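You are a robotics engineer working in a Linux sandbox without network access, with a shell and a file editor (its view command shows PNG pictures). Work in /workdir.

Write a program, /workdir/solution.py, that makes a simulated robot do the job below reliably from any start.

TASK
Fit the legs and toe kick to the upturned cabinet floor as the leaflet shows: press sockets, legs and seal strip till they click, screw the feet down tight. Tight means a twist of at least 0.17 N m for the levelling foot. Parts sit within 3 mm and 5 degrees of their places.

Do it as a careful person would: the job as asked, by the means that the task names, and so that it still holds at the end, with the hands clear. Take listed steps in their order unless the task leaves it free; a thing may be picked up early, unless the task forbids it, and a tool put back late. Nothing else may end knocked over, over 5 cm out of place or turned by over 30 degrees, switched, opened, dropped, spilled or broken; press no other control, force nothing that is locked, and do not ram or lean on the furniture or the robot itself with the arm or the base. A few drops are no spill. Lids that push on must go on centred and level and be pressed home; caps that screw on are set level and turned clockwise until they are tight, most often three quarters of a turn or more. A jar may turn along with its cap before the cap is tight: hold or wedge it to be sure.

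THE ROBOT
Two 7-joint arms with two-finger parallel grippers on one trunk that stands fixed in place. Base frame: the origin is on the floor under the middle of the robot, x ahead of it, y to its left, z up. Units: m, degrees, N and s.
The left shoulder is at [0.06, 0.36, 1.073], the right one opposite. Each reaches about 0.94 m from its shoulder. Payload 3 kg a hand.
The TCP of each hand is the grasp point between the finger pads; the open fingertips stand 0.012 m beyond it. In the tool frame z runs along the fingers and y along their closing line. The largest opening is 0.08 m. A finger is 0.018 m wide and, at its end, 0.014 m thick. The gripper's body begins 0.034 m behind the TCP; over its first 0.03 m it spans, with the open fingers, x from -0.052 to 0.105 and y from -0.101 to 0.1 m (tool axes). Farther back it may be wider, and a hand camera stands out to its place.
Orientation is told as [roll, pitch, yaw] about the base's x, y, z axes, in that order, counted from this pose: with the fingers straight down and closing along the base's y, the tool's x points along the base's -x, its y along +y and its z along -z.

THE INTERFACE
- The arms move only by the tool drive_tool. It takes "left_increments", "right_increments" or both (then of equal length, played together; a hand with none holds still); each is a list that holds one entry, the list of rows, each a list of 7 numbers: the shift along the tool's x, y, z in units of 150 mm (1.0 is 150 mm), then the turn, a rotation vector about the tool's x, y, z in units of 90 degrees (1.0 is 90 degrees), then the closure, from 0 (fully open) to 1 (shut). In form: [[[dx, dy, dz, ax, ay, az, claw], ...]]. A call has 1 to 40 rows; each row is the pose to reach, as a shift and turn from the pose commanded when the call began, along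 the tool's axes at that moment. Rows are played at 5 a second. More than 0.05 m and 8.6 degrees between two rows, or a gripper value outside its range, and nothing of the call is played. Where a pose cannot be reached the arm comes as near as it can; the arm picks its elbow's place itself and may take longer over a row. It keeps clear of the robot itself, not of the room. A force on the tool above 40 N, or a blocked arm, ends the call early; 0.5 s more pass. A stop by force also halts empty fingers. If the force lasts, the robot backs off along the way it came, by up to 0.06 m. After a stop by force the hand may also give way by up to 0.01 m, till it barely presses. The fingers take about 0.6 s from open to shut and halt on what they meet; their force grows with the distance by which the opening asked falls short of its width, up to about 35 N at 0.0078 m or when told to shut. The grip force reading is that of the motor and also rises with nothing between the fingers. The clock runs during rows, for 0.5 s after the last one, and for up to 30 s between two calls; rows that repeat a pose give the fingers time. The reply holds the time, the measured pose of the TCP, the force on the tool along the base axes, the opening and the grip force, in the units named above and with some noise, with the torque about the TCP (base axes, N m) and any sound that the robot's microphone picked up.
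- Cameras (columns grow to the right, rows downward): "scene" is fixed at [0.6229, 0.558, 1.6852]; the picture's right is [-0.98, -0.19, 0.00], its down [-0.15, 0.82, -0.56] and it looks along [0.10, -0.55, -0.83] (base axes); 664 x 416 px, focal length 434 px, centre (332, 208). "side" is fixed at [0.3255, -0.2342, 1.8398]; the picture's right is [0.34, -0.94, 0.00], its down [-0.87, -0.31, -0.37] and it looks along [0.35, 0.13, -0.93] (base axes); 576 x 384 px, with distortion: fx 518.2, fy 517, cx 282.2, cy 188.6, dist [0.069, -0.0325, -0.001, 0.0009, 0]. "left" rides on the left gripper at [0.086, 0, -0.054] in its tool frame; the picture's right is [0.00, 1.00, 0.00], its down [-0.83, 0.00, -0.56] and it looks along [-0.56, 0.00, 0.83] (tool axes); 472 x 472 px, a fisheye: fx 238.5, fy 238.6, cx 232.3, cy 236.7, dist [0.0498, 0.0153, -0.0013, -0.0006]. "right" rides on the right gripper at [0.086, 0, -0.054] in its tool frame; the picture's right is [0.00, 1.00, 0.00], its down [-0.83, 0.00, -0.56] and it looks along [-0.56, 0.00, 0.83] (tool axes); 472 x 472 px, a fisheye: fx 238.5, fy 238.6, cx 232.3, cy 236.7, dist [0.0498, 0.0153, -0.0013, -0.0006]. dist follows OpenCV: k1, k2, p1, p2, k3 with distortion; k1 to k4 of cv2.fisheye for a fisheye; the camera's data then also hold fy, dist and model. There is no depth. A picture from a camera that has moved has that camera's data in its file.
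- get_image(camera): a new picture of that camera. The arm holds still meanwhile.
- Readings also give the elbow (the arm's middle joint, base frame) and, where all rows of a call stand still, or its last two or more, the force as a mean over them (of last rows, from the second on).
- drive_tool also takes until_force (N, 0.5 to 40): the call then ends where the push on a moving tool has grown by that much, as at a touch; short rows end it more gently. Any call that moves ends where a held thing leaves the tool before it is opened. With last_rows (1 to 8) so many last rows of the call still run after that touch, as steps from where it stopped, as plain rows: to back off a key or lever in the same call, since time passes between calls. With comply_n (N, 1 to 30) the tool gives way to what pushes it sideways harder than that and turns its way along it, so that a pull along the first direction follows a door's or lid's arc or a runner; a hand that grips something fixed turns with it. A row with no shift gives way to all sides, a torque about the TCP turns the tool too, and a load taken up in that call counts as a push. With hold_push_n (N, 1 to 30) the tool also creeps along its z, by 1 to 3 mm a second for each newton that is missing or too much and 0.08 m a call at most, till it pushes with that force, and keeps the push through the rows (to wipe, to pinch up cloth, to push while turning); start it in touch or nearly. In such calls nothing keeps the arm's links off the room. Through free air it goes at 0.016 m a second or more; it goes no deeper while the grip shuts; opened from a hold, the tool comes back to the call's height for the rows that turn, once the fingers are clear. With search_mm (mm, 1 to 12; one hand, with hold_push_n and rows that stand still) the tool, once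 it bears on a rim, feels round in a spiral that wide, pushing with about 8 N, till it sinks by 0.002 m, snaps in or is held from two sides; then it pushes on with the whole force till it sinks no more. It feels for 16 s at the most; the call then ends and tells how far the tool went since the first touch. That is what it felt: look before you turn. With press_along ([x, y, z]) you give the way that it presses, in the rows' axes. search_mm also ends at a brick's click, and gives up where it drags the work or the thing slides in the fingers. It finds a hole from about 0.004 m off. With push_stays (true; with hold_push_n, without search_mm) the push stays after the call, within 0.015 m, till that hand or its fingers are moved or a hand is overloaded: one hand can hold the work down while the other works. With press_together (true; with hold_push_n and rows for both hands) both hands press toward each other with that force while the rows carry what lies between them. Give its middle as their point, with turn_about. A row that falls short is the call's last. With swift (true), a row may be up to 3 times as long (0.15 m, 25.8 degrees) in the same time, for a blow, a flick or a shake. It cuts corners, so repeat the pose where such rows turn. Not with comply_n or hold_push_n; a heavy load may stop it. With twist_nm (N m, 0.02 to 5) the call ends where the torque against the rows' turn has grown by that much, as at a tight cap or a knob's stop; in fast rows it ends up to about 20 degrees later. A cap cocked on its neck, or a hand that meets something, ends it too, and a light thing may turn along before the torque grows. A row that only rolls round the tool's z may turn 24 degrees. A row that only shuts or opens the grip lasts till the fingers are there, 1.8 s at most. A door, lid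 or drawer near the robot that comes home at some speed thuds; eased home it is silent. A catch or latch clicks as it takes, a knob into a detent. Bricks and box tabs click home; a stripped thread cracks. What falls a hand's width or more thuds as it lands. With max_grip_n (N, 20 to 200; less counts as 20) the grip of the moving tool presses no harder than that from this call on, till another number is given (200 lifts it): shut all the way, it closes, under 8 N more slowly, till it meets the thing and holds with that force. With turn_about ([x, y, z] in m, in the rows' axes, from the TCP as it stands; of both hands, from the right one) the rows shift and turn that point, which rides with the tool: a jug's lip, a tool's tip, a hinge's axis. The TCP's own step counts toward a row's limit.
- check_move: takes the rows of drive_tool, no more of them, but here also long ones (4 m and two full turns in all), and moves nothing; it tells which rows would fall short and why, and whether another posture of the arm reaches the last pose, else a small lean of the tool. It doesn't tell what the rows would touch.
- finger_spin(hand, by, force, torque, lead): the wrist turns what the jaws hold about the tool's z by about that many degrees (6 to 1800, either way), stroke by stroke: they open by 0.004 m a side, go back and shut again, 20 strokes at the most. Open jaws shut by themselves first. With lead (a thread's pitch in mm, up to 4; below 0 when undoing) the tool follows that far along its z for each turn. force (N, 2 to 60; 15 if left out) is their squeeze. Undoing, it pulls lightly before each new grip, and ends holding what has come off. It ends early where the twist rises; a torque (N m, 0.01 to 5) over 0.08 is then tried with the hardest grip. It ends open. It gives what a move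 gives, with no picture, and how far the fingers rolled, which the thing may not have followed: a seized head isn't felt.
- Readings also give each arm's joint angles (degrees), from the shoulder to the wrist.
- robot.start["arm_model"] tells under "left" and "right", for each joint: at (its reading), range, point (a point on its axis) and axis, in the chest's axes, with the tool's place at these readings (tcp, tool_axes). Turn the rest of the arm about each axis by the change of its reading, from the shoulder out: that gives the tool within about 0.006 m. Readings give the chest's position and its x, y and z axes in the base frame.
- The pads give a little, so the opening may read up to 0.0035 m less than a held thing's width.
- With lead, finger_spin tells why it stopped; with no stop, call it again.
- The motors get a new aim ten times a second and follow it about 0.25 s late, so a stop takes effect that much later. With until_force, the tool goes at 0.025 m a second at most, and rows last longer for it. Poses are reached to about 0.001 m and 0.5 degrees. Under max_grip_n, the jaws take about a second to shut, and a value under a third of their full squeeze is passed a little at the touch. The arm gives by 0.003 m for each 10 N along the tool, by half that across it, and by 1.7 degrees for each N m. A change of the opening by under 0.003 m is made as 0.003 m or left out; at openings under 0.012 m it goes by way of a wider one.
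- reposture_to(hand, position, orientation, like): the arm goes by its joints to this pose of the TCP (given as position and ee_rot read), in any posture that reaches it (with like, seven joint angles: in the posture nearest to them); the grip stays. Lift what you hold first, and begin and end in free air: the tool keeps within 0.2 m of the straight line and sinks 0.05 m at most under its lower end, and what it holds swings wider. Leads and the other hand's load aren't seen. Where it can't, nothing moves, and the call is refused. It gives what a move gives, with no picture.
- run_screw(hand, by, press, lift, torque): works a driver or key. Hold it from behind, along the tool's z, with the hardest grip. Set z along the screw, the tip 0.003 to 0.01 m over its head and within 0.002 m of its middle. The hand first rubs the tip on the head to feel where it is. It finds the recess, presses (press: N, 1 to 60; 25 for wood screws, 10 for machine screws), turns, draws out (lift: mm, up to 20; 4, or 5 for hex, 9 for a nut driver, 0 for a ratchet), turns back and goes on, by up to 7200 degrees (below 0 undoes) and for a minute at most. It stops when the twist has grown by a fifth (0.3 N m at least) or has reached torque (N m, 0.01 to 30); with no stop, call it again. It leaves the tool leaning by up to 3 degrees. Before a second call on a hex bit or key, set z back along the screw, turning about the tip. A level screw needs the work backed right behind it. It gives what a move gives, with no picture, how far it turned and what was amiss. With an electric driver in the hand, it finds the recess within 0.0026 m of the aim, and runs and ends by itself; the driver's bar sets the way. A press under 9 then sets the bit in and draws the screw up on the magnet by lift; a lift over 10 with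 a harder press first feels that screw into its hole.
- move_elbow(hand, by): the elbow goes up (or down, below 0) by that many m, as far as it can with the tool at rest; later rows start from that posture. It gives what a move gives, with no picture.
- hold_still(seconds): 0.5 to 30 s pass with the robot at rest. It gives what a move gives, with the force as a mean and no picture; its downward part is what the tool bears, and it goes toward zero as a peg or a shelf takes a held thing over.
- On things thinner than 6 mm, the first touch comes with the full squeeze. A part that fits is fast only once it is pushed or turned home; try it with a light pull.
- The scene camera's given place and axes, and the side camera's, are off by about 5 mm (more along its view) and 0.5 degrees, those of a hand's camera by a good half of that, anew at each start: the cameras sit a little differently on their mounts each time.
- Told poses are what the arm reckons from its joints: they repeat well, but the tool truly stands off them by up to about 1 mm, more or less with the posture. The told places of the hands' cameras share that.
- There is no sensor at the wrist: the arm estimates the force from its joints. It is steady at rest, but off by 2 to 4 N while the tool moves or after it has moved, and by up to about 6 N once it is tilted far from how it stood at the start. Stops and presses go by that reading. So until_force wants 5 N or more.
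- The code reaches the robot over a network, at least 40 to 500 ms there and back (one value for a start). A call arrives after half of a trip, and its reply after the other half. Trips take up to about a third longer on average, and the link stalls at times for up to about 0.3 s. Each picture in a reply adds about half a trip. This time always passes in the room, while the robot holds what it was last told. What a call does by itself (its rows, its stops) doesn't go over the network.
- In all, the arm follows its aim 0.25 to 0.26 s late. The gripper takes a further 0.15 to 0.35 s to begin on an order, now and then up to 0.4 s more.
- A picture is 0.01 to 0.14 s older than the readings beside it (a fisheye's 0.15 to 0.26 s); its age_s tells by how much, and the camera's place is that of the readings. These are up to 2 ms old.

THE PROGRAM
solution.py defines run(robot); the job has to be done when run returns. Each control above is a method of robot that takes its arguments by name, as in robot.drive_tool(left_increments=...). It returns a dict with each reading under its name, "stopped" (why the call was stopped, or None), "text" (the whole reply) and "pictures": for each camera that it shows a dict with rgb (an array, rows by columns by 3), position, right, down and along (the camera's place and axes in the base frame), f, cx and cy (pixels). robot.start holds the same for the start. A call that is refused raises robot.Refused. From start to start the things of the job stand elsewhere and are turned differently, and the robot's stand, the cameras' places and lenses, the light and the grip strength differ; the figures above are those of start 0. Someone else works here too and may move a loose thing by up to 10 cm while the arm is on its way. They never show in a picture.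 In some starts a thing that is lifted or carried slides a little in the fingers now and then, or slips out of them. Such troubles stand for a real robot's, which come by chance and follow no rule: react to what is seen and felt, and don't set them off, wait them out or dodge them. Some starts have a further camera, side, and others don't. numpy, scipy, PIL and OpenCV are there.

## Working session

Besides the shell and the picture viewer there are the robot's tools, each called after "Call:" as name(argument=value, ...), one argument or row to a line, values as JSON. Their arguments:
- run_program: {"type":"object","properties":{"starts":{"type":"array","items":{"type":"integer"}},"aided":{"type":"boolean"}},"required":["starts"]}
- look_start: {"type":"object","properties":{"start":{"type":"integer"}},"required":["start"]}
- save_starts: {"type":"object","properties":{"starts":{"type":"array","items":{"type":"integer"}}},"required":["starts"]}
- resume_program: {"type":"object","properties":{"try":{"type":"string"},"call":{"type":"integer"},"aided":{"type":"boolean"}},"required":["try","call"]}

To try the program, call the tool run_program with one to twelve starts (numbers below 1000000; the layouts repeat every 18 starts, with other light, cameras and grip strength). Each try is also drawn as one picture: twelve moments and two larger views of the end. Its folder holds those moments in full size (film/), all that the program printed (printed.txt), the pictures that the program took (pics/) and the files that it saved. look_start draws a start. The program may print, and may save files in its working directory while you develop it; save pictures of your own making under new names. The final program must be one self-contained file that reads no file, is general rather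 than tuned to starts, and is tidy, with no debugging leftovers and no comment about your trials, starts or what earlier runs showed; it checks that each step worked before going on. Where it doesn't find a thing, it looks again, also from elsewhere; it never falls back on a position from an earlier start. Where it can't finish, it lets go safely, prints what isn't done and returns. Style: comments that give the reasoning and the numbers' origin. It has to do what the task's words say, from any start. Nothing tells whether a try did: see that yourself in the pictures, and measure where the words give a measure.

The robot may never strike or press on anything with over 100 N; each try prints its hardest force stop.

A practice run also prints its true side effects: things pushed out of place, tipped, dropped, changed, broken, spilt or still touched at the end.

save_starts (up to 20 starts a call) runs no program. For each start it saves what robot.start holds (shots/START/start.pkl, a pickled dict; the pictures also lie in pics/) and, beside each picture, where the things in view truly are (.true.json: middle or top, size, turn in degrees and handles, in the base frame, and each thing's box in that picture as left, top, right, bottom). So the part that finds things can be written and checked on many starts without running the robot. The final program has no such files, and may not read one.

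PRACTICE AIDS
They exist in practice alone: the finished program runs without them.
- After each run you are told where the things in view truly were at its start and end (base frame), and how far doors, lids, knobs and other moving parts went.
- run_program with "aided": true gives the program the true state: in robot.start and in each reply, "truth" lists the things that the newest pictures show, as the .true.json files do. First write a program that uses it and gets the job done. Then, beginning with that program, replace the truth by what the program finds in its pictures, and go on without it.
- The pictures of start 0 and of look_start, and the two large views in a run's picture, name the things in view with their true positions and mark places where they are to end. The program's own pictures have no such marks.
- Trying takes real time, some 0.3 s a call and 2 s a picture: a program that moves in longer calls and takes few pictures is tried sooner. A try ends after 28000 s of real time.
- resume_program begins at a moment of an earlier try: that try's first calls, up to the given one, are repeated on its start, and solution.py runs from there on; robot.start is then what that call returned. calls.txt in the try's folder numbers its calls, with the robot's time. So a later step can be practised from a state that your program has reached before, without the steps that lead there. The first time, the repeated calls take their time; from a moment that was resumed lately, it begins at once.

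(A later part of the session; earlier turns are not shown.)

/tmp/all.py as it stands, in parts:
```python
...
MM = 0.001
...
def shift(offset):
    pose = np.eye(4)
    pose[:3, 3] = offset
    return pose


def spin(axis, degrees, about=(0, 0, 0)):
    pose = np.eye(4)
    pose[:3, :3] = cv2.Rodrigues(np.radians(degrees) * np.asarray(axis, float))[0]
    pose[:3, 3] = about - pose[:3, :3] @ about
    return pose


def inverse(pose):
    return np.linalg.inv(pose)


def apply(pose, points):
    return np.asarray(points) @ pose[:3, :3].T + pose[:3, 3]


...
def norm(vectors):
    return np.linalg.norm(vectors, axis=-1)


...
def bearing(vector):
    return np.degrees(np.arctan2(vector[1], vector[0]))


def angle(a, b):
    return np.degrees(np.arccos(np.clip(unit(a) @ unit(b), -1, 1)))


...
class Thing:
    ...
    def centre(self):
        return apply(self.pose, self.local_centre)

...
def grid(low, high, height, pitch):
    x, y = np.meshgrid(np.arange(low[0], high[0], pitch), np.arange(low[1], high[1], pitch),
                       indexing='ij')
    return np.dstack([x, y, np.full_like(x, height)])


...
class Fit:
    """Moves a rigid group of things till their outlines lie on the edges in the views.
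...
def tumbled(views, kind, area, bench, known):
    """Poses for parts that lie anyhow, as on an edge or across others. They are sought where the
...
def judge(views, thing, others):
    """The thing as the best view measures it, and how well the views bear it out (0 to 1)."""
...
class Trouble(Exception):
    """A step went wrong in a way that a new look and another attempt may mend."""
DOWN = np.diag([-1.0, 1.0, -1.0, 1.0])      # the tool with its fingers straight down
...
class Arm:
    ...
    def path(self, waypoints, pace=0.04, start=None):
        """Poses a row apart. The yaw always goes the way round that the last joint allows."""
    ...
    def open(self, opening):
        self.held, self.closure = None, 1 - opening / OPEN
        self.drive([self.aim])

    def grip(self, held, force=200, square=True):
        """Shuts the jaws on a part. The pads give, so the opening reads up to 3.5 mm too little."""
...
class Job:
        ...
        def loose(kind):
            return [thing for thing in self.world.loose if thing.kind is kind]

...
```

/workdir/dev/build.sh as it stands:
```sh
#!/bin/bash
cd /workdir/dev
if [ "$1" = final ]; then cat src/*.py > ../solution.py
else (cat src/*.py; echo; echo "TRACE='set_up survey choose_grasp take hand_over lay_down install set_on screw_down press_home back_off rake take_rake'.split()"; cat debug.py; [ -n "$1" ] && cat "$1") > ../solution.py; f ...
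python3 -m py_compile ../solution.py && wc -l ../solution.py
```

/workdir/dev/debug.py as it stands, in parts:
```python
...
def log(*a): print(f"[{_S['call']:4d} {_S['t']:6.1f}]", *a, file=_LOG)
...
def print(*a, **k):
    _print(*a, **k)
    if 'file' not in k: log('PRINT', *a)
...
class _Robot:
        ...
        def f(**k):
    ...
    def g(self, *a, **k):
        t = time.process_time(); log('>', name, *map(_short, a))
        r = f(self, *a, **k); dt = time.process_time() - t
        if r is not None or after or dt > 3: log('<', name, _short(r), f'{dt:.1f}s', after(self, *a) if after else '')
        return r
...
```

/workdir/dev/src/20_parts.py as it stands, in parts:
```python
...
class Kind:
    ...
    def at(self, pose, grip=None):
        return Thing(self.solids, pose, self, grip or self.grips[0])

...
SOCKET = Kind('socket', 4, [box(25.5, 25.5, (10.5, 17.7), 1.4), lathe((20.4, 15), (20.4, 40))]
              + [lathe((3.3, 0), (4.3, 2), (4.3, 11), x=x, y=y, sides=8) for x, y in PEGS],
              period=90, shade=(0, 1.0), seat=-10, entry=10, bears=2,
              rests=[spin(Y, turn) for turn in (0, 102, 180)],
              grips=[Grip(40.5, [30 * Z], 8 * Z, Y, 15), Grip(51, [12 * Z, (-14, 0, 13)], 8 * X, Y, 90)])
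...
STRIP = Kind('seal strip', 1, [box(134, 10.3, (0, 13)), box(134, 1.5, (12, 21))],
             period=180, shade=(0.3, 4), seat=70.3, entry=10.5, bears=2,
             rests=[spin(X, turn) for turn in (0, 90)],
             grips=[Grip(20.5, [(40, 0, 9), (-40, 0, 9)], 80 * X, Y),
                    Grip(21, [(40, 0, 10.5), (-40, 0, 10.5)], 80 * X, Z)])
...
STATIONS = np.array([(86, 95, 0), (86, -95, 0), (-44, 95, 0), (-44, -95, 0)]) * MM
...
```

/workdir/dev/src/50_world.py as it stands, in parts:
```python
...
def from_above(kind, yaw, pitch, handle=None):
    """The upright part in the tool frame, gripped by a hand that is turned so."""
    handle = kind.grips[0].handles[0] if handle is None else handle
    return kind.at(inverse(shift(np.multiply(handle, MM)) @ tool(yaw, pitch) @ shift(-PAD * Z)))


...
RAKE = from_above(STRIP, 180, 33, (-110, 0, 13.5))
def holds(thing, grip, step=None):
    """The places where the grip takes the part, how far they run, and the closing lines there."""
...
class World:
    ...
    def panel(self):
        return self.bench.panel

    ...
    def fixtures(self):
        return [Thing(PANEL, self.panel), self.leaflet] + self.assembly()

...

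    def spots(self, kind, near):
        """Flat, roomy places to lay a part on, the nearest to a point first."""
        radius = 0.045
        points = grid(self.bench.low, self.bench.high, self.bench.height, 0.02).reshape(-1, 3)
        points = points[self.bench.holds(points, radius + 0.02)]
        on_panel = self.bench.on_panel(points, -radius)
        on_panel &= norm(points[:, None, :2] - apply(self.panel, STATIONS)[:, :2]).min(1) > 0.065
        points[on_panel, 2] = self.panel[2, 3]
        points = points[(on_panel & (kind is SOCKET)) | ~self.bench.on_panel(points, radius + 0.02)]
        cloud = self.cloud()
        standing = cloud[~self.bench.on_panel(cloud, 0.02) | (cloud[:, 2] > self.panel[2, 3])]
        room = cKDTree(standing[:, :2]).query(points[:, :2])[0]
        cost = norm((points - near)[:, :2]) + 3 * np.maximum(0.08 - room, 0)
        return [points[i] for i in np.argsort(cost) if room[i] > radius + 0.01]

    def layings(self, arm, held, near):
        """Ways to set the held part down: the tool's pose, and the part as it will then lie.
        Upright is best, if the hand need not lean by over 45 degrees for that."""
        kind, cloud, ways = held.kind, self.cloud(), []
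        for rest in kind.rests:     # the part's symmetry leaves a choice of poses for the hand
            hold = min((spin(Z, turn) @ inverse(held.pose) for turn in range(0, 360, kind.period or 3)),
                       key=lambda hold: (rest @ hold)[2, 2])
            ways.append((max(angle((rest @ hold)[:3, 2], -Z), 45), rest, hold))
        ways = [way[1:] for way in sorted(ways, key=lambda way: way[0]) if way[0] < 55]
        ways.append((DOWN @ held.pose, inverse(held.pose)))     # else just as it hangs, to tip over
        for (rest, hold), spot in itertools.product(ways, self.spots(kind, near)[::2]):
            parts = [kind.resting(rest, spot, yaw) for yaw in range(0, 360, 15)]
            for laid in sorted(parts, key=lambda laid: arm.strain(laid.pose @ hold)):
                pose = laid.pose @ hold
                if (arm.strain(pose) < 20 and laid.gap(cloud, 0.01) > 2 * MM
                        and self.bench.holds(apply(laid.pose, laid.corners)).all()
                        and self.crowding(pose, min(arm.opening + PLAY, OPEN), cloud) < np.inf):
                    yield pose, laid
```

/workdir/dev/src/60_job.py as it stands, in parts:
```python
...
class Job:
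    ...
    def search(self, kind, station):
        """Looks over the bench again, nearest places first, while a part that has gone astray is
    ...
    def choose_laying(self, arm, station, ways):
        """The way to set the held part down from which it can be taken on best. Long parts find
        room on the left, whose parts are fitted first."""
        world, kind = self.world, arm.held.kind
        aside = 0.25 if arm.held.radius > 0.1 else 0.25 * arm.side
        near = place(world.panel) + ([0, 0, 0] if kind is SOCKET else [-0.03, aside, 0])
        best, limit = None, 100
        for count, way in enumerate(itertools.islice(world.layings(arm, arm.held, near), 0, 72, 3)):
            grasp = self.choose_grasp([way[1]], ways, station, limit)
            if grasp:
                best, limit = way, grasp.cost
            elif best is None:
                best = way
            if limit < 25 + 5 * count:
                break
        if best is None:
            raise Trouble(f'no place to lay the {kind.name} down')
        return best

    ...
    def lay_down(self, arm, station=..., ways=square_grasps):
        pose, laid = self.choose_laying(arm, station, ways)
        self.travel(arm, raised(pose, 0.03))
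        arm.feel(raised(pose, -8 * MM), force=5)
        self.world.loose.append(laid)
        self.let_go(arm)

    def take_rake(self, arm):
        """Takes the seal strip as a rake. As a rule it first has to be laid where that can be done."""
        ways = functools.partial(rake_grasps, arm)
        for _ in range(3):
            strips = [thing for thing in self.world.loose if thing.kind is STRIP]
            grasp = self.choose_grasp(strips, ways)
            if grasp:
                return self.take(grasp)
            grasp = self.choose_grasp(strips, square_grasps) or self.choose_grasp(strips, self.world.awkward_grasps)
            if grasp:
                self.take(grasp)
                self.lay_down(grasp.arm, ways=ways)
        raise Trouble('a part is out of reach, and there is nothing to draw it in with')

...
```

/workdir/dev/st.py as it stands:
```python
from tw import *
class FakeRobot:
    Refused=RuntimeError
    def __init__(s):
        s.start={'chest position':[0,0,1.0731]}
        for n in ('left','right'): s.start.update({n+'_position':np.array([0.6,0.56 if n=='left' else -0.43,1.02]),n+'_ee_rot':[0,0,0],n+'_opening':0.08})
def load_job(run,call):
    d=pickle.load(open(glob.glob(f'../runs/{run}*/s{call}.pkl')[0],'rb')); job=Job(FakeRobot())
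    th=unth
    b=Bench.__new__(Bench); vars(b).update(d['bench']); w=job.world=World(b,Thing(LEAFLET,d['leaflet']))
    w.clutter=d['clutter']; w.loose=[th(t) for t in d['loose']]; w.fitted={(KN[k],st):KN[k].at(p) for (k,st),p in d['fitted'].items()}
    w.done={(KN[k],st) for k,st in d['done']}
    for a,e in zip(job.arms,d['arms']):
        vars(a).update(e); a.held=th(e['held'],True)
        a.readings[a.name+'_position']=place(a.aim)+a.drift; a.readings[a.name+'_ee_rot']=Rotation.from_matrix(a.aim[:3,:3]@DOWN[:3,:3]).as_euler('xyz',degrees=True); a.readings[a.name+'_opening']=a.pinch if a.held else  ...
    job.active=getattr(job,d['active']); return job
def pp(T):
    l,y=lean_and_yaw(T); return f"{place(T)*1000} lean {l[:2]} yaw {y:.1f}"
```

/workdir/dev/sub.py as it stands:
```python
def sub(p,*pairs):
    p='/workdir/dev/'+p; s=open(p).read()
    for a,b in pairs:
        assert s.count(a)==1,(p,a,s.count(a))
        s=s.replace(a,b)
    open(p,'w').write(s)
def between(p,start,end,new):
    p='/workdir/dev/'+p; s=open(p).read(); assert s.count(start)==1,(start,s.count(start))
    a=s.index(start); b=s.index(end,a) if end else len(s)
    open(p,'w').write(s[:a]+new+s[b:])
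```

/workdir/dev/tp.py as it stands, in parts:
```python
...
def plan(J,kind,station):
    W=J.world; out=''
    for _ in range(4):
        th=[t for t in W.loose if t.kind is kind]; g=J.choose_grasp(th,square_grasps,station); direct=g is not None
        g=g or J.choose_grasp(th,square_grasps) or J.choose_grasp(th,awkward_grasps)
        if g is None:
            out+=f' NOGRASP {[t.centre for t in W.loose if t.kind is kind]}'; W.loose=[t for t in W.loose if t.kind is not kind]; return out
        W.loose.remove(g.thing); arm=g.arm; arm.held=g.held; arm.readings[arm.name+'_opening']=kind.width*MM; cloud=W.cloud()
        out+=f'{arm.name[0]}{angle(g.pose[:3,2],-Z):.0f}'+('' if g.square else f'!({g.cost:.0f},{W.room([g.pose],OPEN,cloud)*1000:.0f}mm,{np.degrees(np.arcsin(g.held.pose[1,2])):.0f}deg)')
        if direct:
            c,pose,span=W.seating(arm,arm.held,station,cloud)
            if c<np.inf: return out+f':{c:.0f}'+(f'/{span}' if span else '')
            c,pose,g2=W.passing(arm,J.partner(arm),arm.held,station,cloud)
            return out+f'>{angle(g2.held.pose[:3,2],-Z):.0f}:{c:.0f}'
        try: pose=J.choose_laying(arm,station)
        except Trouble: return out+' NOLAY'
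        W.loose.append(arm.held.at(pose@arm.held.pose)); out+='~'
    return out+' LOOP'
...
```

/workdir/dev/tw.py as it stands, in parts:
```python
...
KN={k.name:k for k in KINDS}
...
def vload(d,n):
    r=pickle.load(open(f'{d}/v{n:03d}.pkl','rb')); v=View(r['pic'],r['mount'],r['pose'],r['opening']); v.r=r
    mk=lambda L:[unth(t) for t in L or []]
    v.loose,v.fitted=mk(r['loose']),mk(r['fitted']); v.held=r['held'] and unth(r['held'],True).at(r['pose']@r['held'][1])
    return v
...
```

View /workdir/runs/042_start0/film.png

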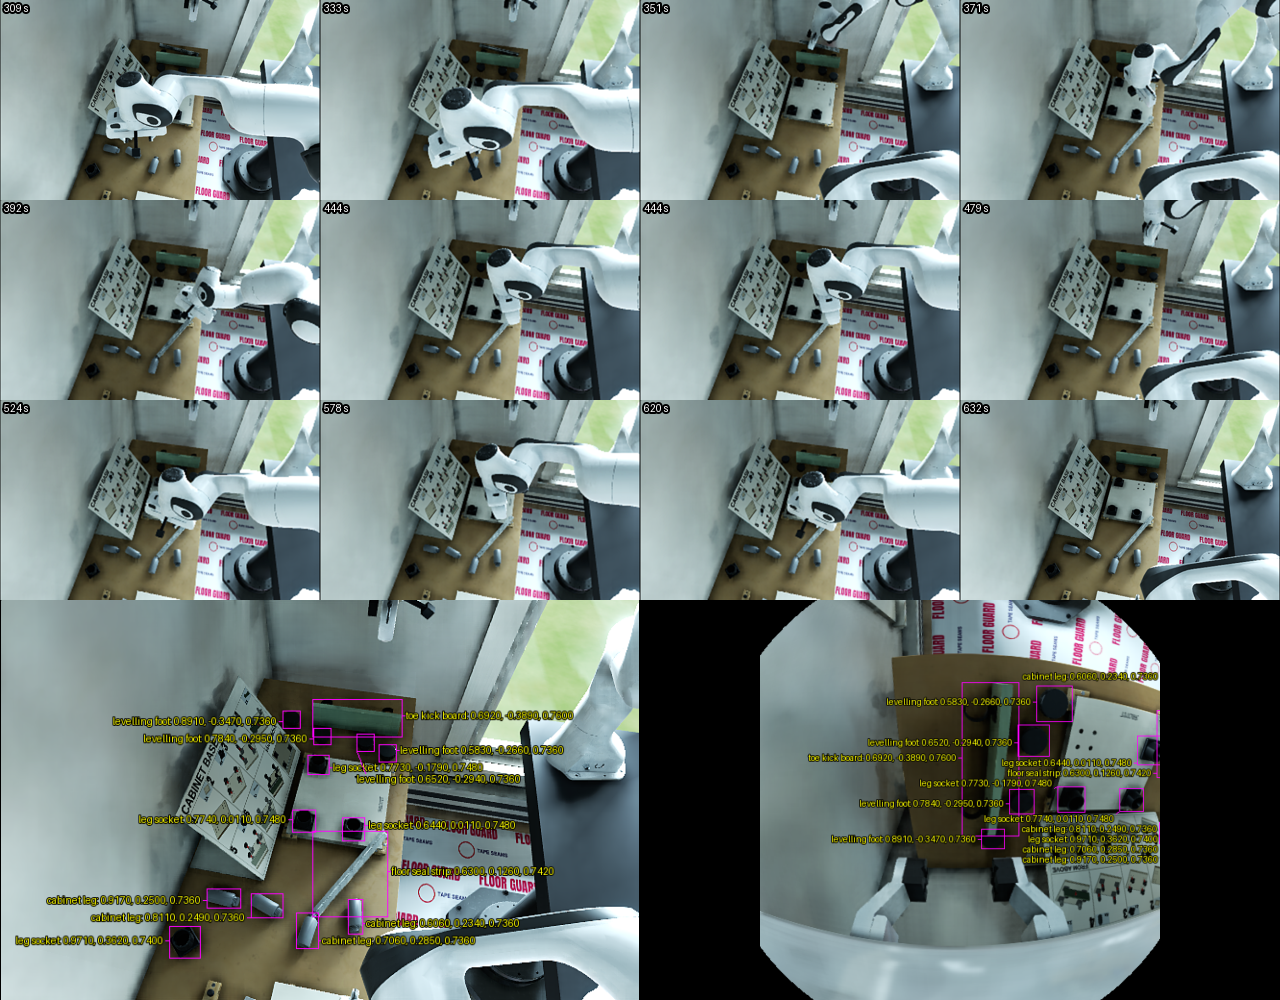

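```bash
cd /workdir/dev && python3 - <<'E'
from sub import sub, between
sub('src/50_world.py',
('''        ways.append((DOWN @ held.pose, inverse(held.pose)))     # else just as it hangs, to tip over
''','''        if tipping:
            ways = [(DOWN @ held.pose, inverse(held.pose))]
'''),
('''    def layings(self, arm, held, near):
        """Ways to set the held part down: the tool's pose, and the part as it will then lie.
        Upright is best, if the hand need not lean by over 45 degrees for that."""''','''    def layings(self, arm, held, near, tipping=False):
        """Ways to set the held part down: the tool's pose, and the part as it will then lie.
        Upright is best, if the hand need not lean by over 45 degrees for that. A last resort is
        to set it down just as it hangs, to tip over."""'''))
sub('src/60_job.py',
('''        if best is None:
            raise Trouble(f'no place''','''        best = best or next(world.layings(arm, arm.held, near, tipping=True), None)
        if best is None:
            raise Trouble(f'no place'''))
E
./build.sh; cat > t53.py <<'E'
from st import *
import time,re,lib
RAKE.pose=from_above(STRIP,180,int(sys.argv[1]),(-110,0,13)).pose
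def fake(job,out):
    w=job.world
    def take(g):
        w.loose=[t for t in w.loose if t is not g.thing]; g.arm.held=g.held; g.arm.readings[g.arm.name+'_opening']=g.held.grip.width*MM; out.append(f'take {g.arm.name[0]} {g.thing.kind.name[:4]} {g.cost:.0f}')
    def lay(arm,station=...,ways=square_grasps):
        pose,laid=job.choose_laying(arm,station,ways); w.loose.append(laid); arm.held=None; out.append(f'lay {(laid.centre[:2]*1000).round().astype(int)} {bearing(laid.pose[:,0]):.0f}'+('' if laid.pose[2,2]>.9999 else ' TILT'))
    job.take,job.lay_down=take,lay
for d in ['../runs/027_start0']+sorted(glob.glob('../runs/030_*'),reverse=True):
    run=d.split('/')[-1]; L=open(d+'/log.txt').read()
    for kind,arm in (('socket 3','left'),):
        m=re.search(r'\[ *(\d+) [^\]]*\] ADVANCE '+kind,L)
        if not m: continue
        job=load_job(run,175 if '027' in run else int(m[1])); out=[]; fake(job,out); a=getattr(job,arm); t0=time.time()
        if any(x.held for x in job.arms): continue
        K=KN[kind.split()[0]]; job.world.loose=[t for t in job.world.loose if t.kind is not K]
        try: job.take_rake(a); job.lay_down(a)
        except Trouble as e: out.append('FAIL '+str(e)[:20])
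        print(run[4:],kind,' | '.join(out),f'{time.time()-t0:.0f}s',flush=True)
E
(timeout 550 python3 t53.py 33 > /tmp/a1 2>&1 & timeout 550 python3 t53.py 24 > /tmp/a2 2>&1; wait); cut -c1-170 /tmp/a1; echo; cut -c1-170 /tmp/a2
```

```text
2138 ../solution.py
start0 socket 3 take r seal 24 | lay [652 125] -15 | take r seal 3 | lay [692 145] 15 | take l seal 3 | lay [692 145] 15 1s
start42 socket 3 take r seal 12 | lay [612 205] 60 | take l seal 2 | lay [592 205] 60 | take l seal 5 | lay [592 205] 60 1s
start41 socket 3 take r seal 27 | lay [667 156] 90 | take l seal 2 | lay [727 116] 135 | take l seal 2 | lay [727 116] 135 | FAIL a part is out of rea 20s
start40 socket 3 take r seal 29 | FAIL no place to lay the  26s
start39 socket 3 take r seal 26 | lay [691 146] -150 | take l seal 3 | lay [691 186] 75 | take l seal 33 | lay [711 186] 75 1s
start38 socket 3 take r seal 26 | lay [597 165] 120 TILT | take l seal 2 | lay [697 225] 45 0s
start37 socket 3 take r seal 24 | lay [677 124] -15 | take l seal 16 | lay [657 304] -135 | take l seal 2 | lay [677 124] 180 1s
start36 socket 3 take r seal 29 | lay [652 124] -15 | take r seal 3 | lay [692 144] 15 | take l seal 4 | lay [692 144] 15 1s
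start35 socket 3 take r seal 17 | lay [652 145] 15 | take l seal 3 | lay [652 145] 15 0s
start34 socket 3 take r seal 75 | lay [ 677 -435] 30 | take r seal 21 | lay [737 165] 15 | take l seal 29 | lay [737 165] 15 36s
start33 socket 3 take r seal 28 | lay [697 186] -135 | take l seal 2 | lay [677 186] -120 | take l seal 16 | lay [677 186] -120 12s
start32 socket 3 take r seal 33 | lay [617 225] 60 | take l seal 4 | lay [737 205] 0 | take l seal 31 | lay [737 205] 0 1s
start31 socket 3 take r seal 58 | FAIL no place to lay the  0s

start0 socket 3 take r seal 24 | lay [652 125] -15 | take l seal 12 | lay [692 145] 15 1s
start42 socket 3 take r seal 12 | lay [612 205] 60 | take l seal 2 | lay [592 205] 60 | take l seal 1 | lay [592 205] 60 1s
start41 socket 3 take r seal 27 | lay [727 136] 0 | take l seal 23 | lay [727 136] 0 18s
start40 socket 3 take r seal 29 | FAIL no place to lay the  27s
start39 socket 3 take r seal 26 | lay [691 146] -150 | take l seal 3 | lay [711 186] -120 | take l seal 26 | lay [711 186] -120 1s
start38 socket 3 take r seal 26 | lay [597 165] 120 TILT | take l seal 0 | lay [697 225] 45 0s
start37 socket 3 take r seal 24 | lay [677 124] -15 | take l seal 13 | lay [677 124] 0 0s
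start36 socket 3 take r seal 29 | lay [652 124] -15 | take l seal 12 | lay [692 144] 15 0s
start35 socket 3 take r seal 17 | lay [652 145] 15 | take l seal 3 | lay [652 165] 0 0s
start34 socket 3 take r seal 75 | lay [ 677 -435] 30 | take r seal 21 | lay [737 165] 15 | take l seal 29 | lay [757 185] -105 36s
start33 socket 3 take r seal 28 | lay [697 186] -135 | take l seal 2 | lay [697 186] -105 | take l seal 15 | lay [697 186] 90 12s
start32 socket 3 take r seal 33 | lay [617 225] 60 | take l seal 4 | lay [697 165] 165 | take l seal 32 | lay [677 205] -60 1s
start31 socket 3 take r seal 58 | FAIL no place to lay the  0s
```

```bash
cd /workdir/dev && python3 - <<'E'
from sub import sub, between
between('src/50_world.py','    def spots(','    def layings(','''    def spots(self, kind, near):
        """Flat places to lay a part on, the nearest to a point first. Cramped ones come last, since
        a part may roll or tip. Only a socket may go on the panel, between the stations."""
        bench, cloud = self.bench, self.cloud()
        points = grid(bench.low + 0.02, bench.high - 0.02, bench.height, 0.02).reshape(-1, 3)
        on_panel = bench.on_panel(points, -0.045) & (kind is SOCKET)
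        on_panel &= norm(points[:, None, :2] - apply(self.panel, STATIONS)[:, :2]).min(1) > 0.065
        points[on_panel, 2] = self.panel[2, 3]
        standing = cloud[~bench.on_panel(cloud, 0.02) | (cloud[:, 2] > self.panel[2, 3])]
        room = cKDTree(standing[:, :2]).query(points[:, :2])[0]
        cramped = (room < 0.055) | ~bench.holds(points, 0.065) | (bench.on_panel(points, 0.065) & ~on_panel)
        cost = norm((points - near)[:, :2]) + 3 * np.maximum(0.08 - room, 0) + cramped
        return [points[i] for i in np.argsort(cost)
                if room[i] > 0.025 and (on_panel[i] or not bench.on_panel(points[i], 0.025))]

''')
sub('src/60_job.py',('''        for _ in range(3):
            strips =''','''        for _ in range(4):
            strips ='''))
E
./build.sh; timeout 550 python3 t53.py 33 2>&1 | cut -c1-190
```

```text
2138 ../solution.py
start0 socket 3 take r seal 24 | lay [532 145] -90 | take l seal 21 | lay [692 145] 15 1s
start42 socket 3 take r seal 12 | lay [552 205] -90 | take l seal 24 | lay [592 205] -120 1s
start41 socket 3 take r seal 27 | lay [707 156] 90 | take l seal 41 | lay [667 196] -75 18s
start40 socket 3 take r seal 29 | lay [552 205] 90 | take l seal 12 | lay [692 325] 30 26s
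start39 socket 3 take r seal 26 | lay [691 146] -150 | take l seal 3 | lay [691 186] 75 | take l seal 33 | lay [711 186] 75 3s
start38 socket 3 take r seal 26 | lay [657 205] 30 | take l seal 3 | lay [697 225] 45 0s
start37 socket 3 take r seal 24 | lay [657 144] 15 | take l seal 3 | lay [677 124] 0 1s
start36 socket 3 take r seal 29 | lay [652 124] -15 | take r seal 3 | lay [692 144] 15 | take l seal 4 | lay [692 144] 15 3s
start35 socket 3 take r seal 17 | lay [652 145] 15 | take l seal 3 | lay [652 145] 15 0s
start34 socket 3 take r seal 75 | lay [ 677 -435] 30 | take r seal 21 | lay [737 165] 15 | take l seal 29 | lay [737 165] 15 36s
start33 socket 3 take r seal 28 | lay [637 186] -135 | take l seal 17 | lay [677 186] -120 12s
start32 socket 3 take r seal 33 | lay [617 225] 60 | take l seal 4 | lay [737 205] 0 | take l seal 31 | lay [737 205] 0 3s
start31 socket 3 take r seal 58 | lay [557 245] 90 | take l seal 25 | lay [737 205] 15 1s
```

```bash
cd /workdir/dev && grep -n "look\|found\|fit tumbled" ../runs/042_start0/log.txt | sed -n 1,60p | cut -c1-170 | head -50; cat t11.py | head -40
```

```text
18:[ 182  343.3]   look 42 right 
23:[ 187  351.0]   look 43 right  HELD r seal strip err(tool) [1.3 0.4 1.4] tilt 0 vs 0 yaw -0
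54:[ 205  386.2]   look 44 left 
68:[ 215  401.3]   look 45 left 
72:[ 219  406.2]   look 46 left 
76:[ 223  411.9]   look 47 left 
78:[ 223  411.9]   found seal strip90@[627.6 127.  731.3] 0.86
85:[ 229  453.0]   look 48 right 
89:[ 233  457.9]   look 49 right 
93:[ 237  463.6]   look 50 right 
95:[ 237  463.6]   found 
101:[ 242  485.0]   look 51 left 
103:[ 244  487.5]   look 52 left 
107:[ 248  492.4]   look 53 left 
109:[ 248  492.4]   found socket@[969.1 366.2 741. ] 0.90
122:[ 251  526.0]   look 54 left 
133:[ 258  535.6]   look 55 left 
137:[ 262  540.6]   look 56 left 
141:[ 266  546.3]   look 57 left 
143:[ 266  546.3]   found seal strip90@[627.8 126.2 731.3] 0.86
147:[ 269  580.0]   look 58 left 
149:[ 271  582.3]   look 59 left 
153:[ 275  587.2]   look 60 left 
155:[ 275  587.2]   found socket@[969.9 365.8 741. ] 0.90
168:[ 278  620.9]   look 61 left 
from tw import *
d=glob.glob('../runs/'+sys.argv[1]+'*')[0]; ims=[]
crop=int(os.environ.get('CROP',400)); sc=float(os.environ.get('SC',2))
for n in map(int,sys.argv[3:]):
    v=vload(d,n); th=([v.held] if v.held else []) if os.environ.get('HELD','1')=='1' else []
    if os.environ.get('ALL'): th+=v.loose+v.fitted
    ims.append(label(draw(v,th,sc,crop=crop if not os.environ.get('ALL') else None,gamma=float(os.environ.get('G',0.5))),str(n)))
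montage(ims,int(sys.argv[2]))
```

```bash
cd /workdir/dev && cat > t56.py <<'E'
from st import *
import time
d='../runs/042_start0'; job=load_job('042_start0',210 if os.path.exists(d+'/s210.pkl') else sorted(int(f.split('/s')[-1][:-4]) for f in glob.glob(d+'/s*.pkl'))[1]); w=job.world
views=[vload(d,n) for n in (45,46,47)]
print([t for t in views[2].r['truth'] if 'strip' in t['name']])
known=w.loose+w.fixtures(); area=np.array([[w.bench.low[0],0.015],[w.bench.high[0],0.5]])
t0=time.time()
for t in tumbled(views,STRIP,area,w.bench,known): print((t.centre*1000).round(),round(angle(t.pose[:3,2],Z)),round(bearing(t.pose[:,0])),round(90-angle(t.pose[:3,0],Z),1),judge(views,t,known)[1])
print(time.time()-t0)
v=vload(d,54); s=[t for t in v.loose if t.kind is STRIP][0]; oth=[t for t in v.loose+v.fitted if t.kind is not STRIP]
print('resting',[judge([u],s,oth)[1] for u in views+[v]])
for t in [s.at(s.pose@spin(X,a,s.local_centre)) for a in (0,90,180,270)]:
  for vs in (views,[v],views+[v]):
    fit=Fit(vs,[t],np.repeat([8*MM,15],3),shift(t.centre),oth,(6,5,4,3,2,1.2,.8)); u=t.at(fit.motion@t.pose)
    print(len(vs),(u.centre*1000).round(),round(angle(u.pose[:3,2],Z)),round(90-angle(u.pose[:3,0],Z),1),round(fit.support,2),round(judge(vs,u,oth)[1],2))
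E
python3 t56.py 2>&1 | cut -c1-330; ALL=1 SC=1 python3 t11.py 042_start0 4 45 46 47 54
```

```text
[{'name': 'floor seal strip', 'centre': [0.63, 0.126, 0.742], 'size': [0.268, 0.021, 0.021], 'yaw': -120.0, 'tilt': 5, 'foot_top_z': [0.72, 0.763]}]
[629. 128. 743.] 104 61 -4.0 0.8740656955300847
[629. 129. 743.] 104 -120 4.1 0.9026554502488576
[647. 161. 747.] 27 -123 2.5 0.34268945786483385
[648. 160. 742.] 15 60 -3.7 0.9175746279866829
3.2683942317962646
resting [np.float64(0.9412134289741516), np.float64(0.6585876941680908), np.float64(0.926605522632599), 0.0]
3 [628. 125. 743.] 88 4.1 0.85 0.84
1 [628. 126. 733.] 86 4.4 0.89 0.89
4 [628. 126. 744.] 90 3.8 0.76 0.82
3 [627. 126. 736.] 174 3.6 0.87 0.87
1 [628. 126. 733.] 172 4.8 0.92 0.92
4 [627. 125. 738.] 173 3.7 0.77 0.87
3 [628. 128. 735.] 95 3.2 0.84 0.86
1 [629. 125. 733.] 87 4.8 0.89 0.89
4 [628. 125. 739.] 92 4.1 0.79 0.86
3 [628. 125. 743.] 6 3.5 0.86 0.85
1 [627. 123. 736.] 10 5.2 0.91 0.91
4 [628. 126. 746.] 7 3.8 0.77 0.86
```

View /workdir/v/a.png

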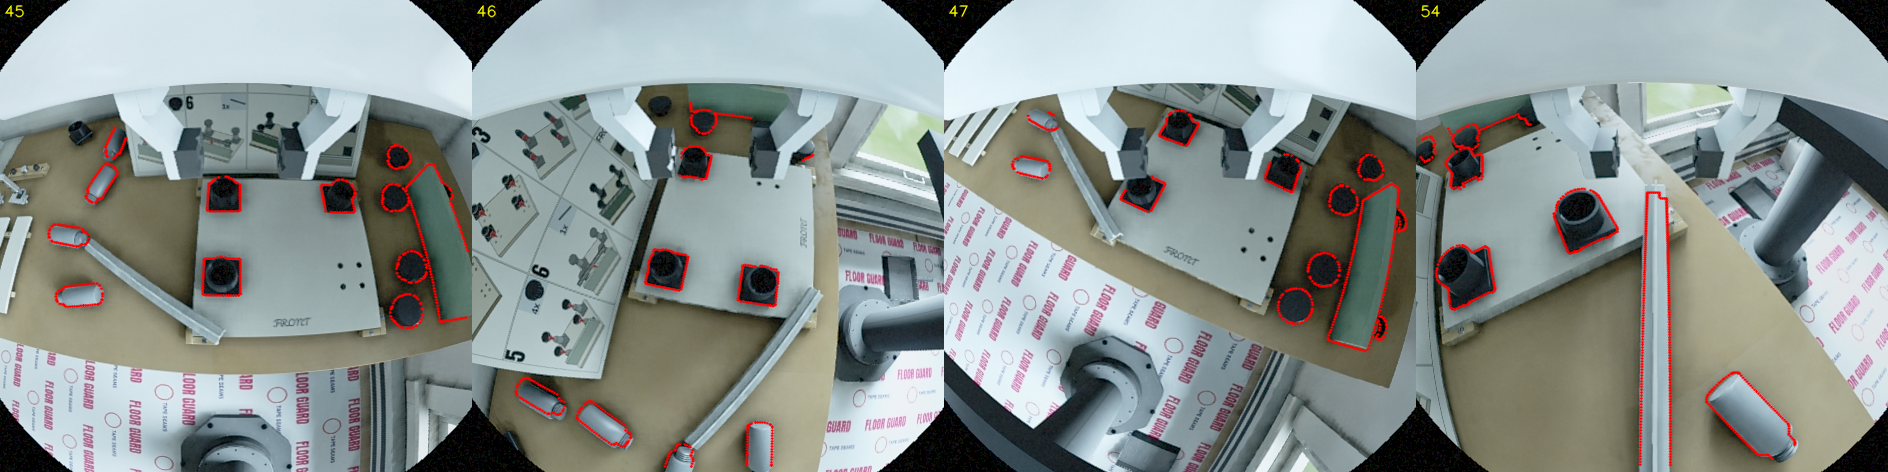

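```bash
cd /workdir/dev; ls; wc -l src/*; cat build.sh; cat resume.sh; ls /workdir | head -80
```

```text
B
C
L
T
base0.py
base1.py
bench.py
build.sh
cal.py
cal005.pkl
cal017.pkl
cam0.py
cases.pkl
corr0_l.npy
corr0_r.npy
debug.py
drop.py
e1.py
e10.py
e11.py
e12.py
e13.py
e2.py
e3.py
e4.py
e5.py
e6.py
e7.py
e8.py
e9.py
far.py
geo.py
held_try.py
kin.py
lib.py
mont.py
probe.py
resume.sh
src
st.py
sub.py
t1.py
t10.py
t11.py
t12.py
t13.py
t14.py
t15.py
t16.py
t17.py
t18.py
t19.py
t2.py
t20.py
t21.py
t22.py
t23.py
t24.py
t25.py
t26.py
t27.py
t28.py
t29.py
t3.py
t30.py
t31.py
t32.py
t33.py
t34.py
t35.py
t36.py
t37.py
t4.py
t40.py
t41.py
t42.py
t43.py
t44.py
t45.py
t46.py
t47.py
t48.py
t49.py
t5.py
t50.py
t51.py
t52.py
t53.py
t54.py
t55.py
t56.py
t6.py
t7.py
t8.py
t9.py
t_a.py
tp.py
tq.py
tw.py
undefined.py
   209 src/10_geometry.py
   116 src/20_parts.py
   253 src/30_vision.py
   279 src/35_search.py
   226 src/40_arm.py
   385 src/50_world.py
   555 src/60_job.py
  2023 total
#!/bin/bash
cd /workdir/dev
if [ "$1" = final ]; then cat src/*.py > ../solution.py
else (cat src/*.py; echo; echo "TRACE='set_up survey choose_grasp take hand_over lay_down install set_on screw_down press_home back_off rake take_rake'.split()"; cat debug.py; [ -n "$1" ] && cat "$1") > ../solution.py; fi
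python3 -m py_compile ../solution.py && wc -l ../solution.py
#!/bin/bash
# resume.sh 025_start4 CALL [extra.py] : builds a solution that restores the job's state at that call
cd /workdir/dev
python3 - "$1" "$2" > /tmp/resume_extra.py <<'PY'
import sys,glob,base64,zlib
d=open(glob.glob(f'/workdir/runs/{sys.argv[1]}*/s{sys.argv[2]}.pkl')[0],'rb').read()
print("import base64,zlib\nJob.set_up=lambda job:_restore(job,pickle.loads(zlib.decompress(base64.b64decode(%r))))"%base64.b64encode(zlib.compress(d)).decode())
PY
[ -n "$3" ] && cat "$3" >> /tmp/resume_extra.py
./build.sh /tmp/resume_extra.py
__pycache__
dev
pics
runs
shots
solution.py
start0
summ.py
v
```

```bash
cd /workdir/dev; ./resume.sh 027_start0 175
```

```text
2140 ../solution.py
```

Call:
resume_program(
  try="027_start0",
  call=175,
  aided=true,
)

```text
start 0: the program ran to its end; ended at 1689 s after 705 calls; force stops 0; side effects: none; picture: runs/043_start0/film.png
truly, at the start (base frame, m): toe kick board middle [0.692, -0.389, 0.76], turned 180.0 degrees; leg socket middle [0.612, 0.118, 0.74], turned 137.0 degrees; leg socket middle [0.781, 0.343, 0.74], turned -28.0 degrees; leg socket middle [0.708, 0.124, 0.74], turned 65.0 degrees; leg socket middle [0.925, 0.328, 0.74], turned -129.0 degrees; cabinet leg middle [0.706, 0.285, 0.736], turned -97.0 degrees; cabinet leg middle [0.811, 0.249, 0.736], turned 162.0 degrees; cabinet leg middle [0.917, 0.25, 0.736], turned 176.0 degrees; cabinet leg middle [0.606, 0.234, 0.736], turned 99.0 degrees; levelling foot middle [0.583, -0.266, 0.736], turned -176.0 degrees; levelling foot middle [0.652, -0.294, 0.736], turned -93.0 degrees; levelling foot middle [0.784, -0.295, 0.736], turned 34.0 degrees; levelling foot middle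 [0.891, -0.347, 0.736], turned -23.0 degrees; floor seal strip middle [0.7, -0.488, 0.73], turned 171.0 degrees; cabinet floor panel middle [0.688, -0.085, 0.729], turned -90.0 degrees
truly, at the end (base frame, m): toe kick board middle [0.629, -0.087, 0.778], turned -90.0 degrees; leg socket middle [0.773, 0.009, 0.748], turned -180.0 degrees; leg socket middle [0.643, 0.009, 0.748], turned -90.0 degrees; leg socket middle [0.772, -0.181, 0.748], turned 90.0 degrees; leg socket middle [0.642, -0.181, 0.748], turned 90.0 degrees; cabinet leg middle [0.773, 0.009, 0.783], turned 29.0 degrees; cabinet leg middle [0.772, -0.181, 0.783], turned 61.0 degrees; cabinet leg middle [0.642, -0.181, 0.783], turned 80.0 degrees; cabinet leg middle [0.643, 0.009, 0.783], turned -75.0 degrees; levelling foot middle [0.643, 0.009, 0.824], turned 80.0 degrees; levelling foot middle [0.772, -0.181, 0.824], turned -48.0 degrees; levelling foot middle [0.773, 0.009, 0.824], turned 79.0 degrees; levelling foot middle [0.642, -0.181, 0.824], turned 142.0 degrees; floor seal strip middle [0.604, -0.087, 0.819], turned -90.0 degrees; door plank middle [0.655, 0.578, 0.732], turned 0.0 degrees; door plank middle [0.655, 0.503, 0.732], turned 0.0 degrees
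Trouble: the socket slipped out of the right hand.
Trouble: there is less room round the leg than it seemed.
All parts are fitted.
```

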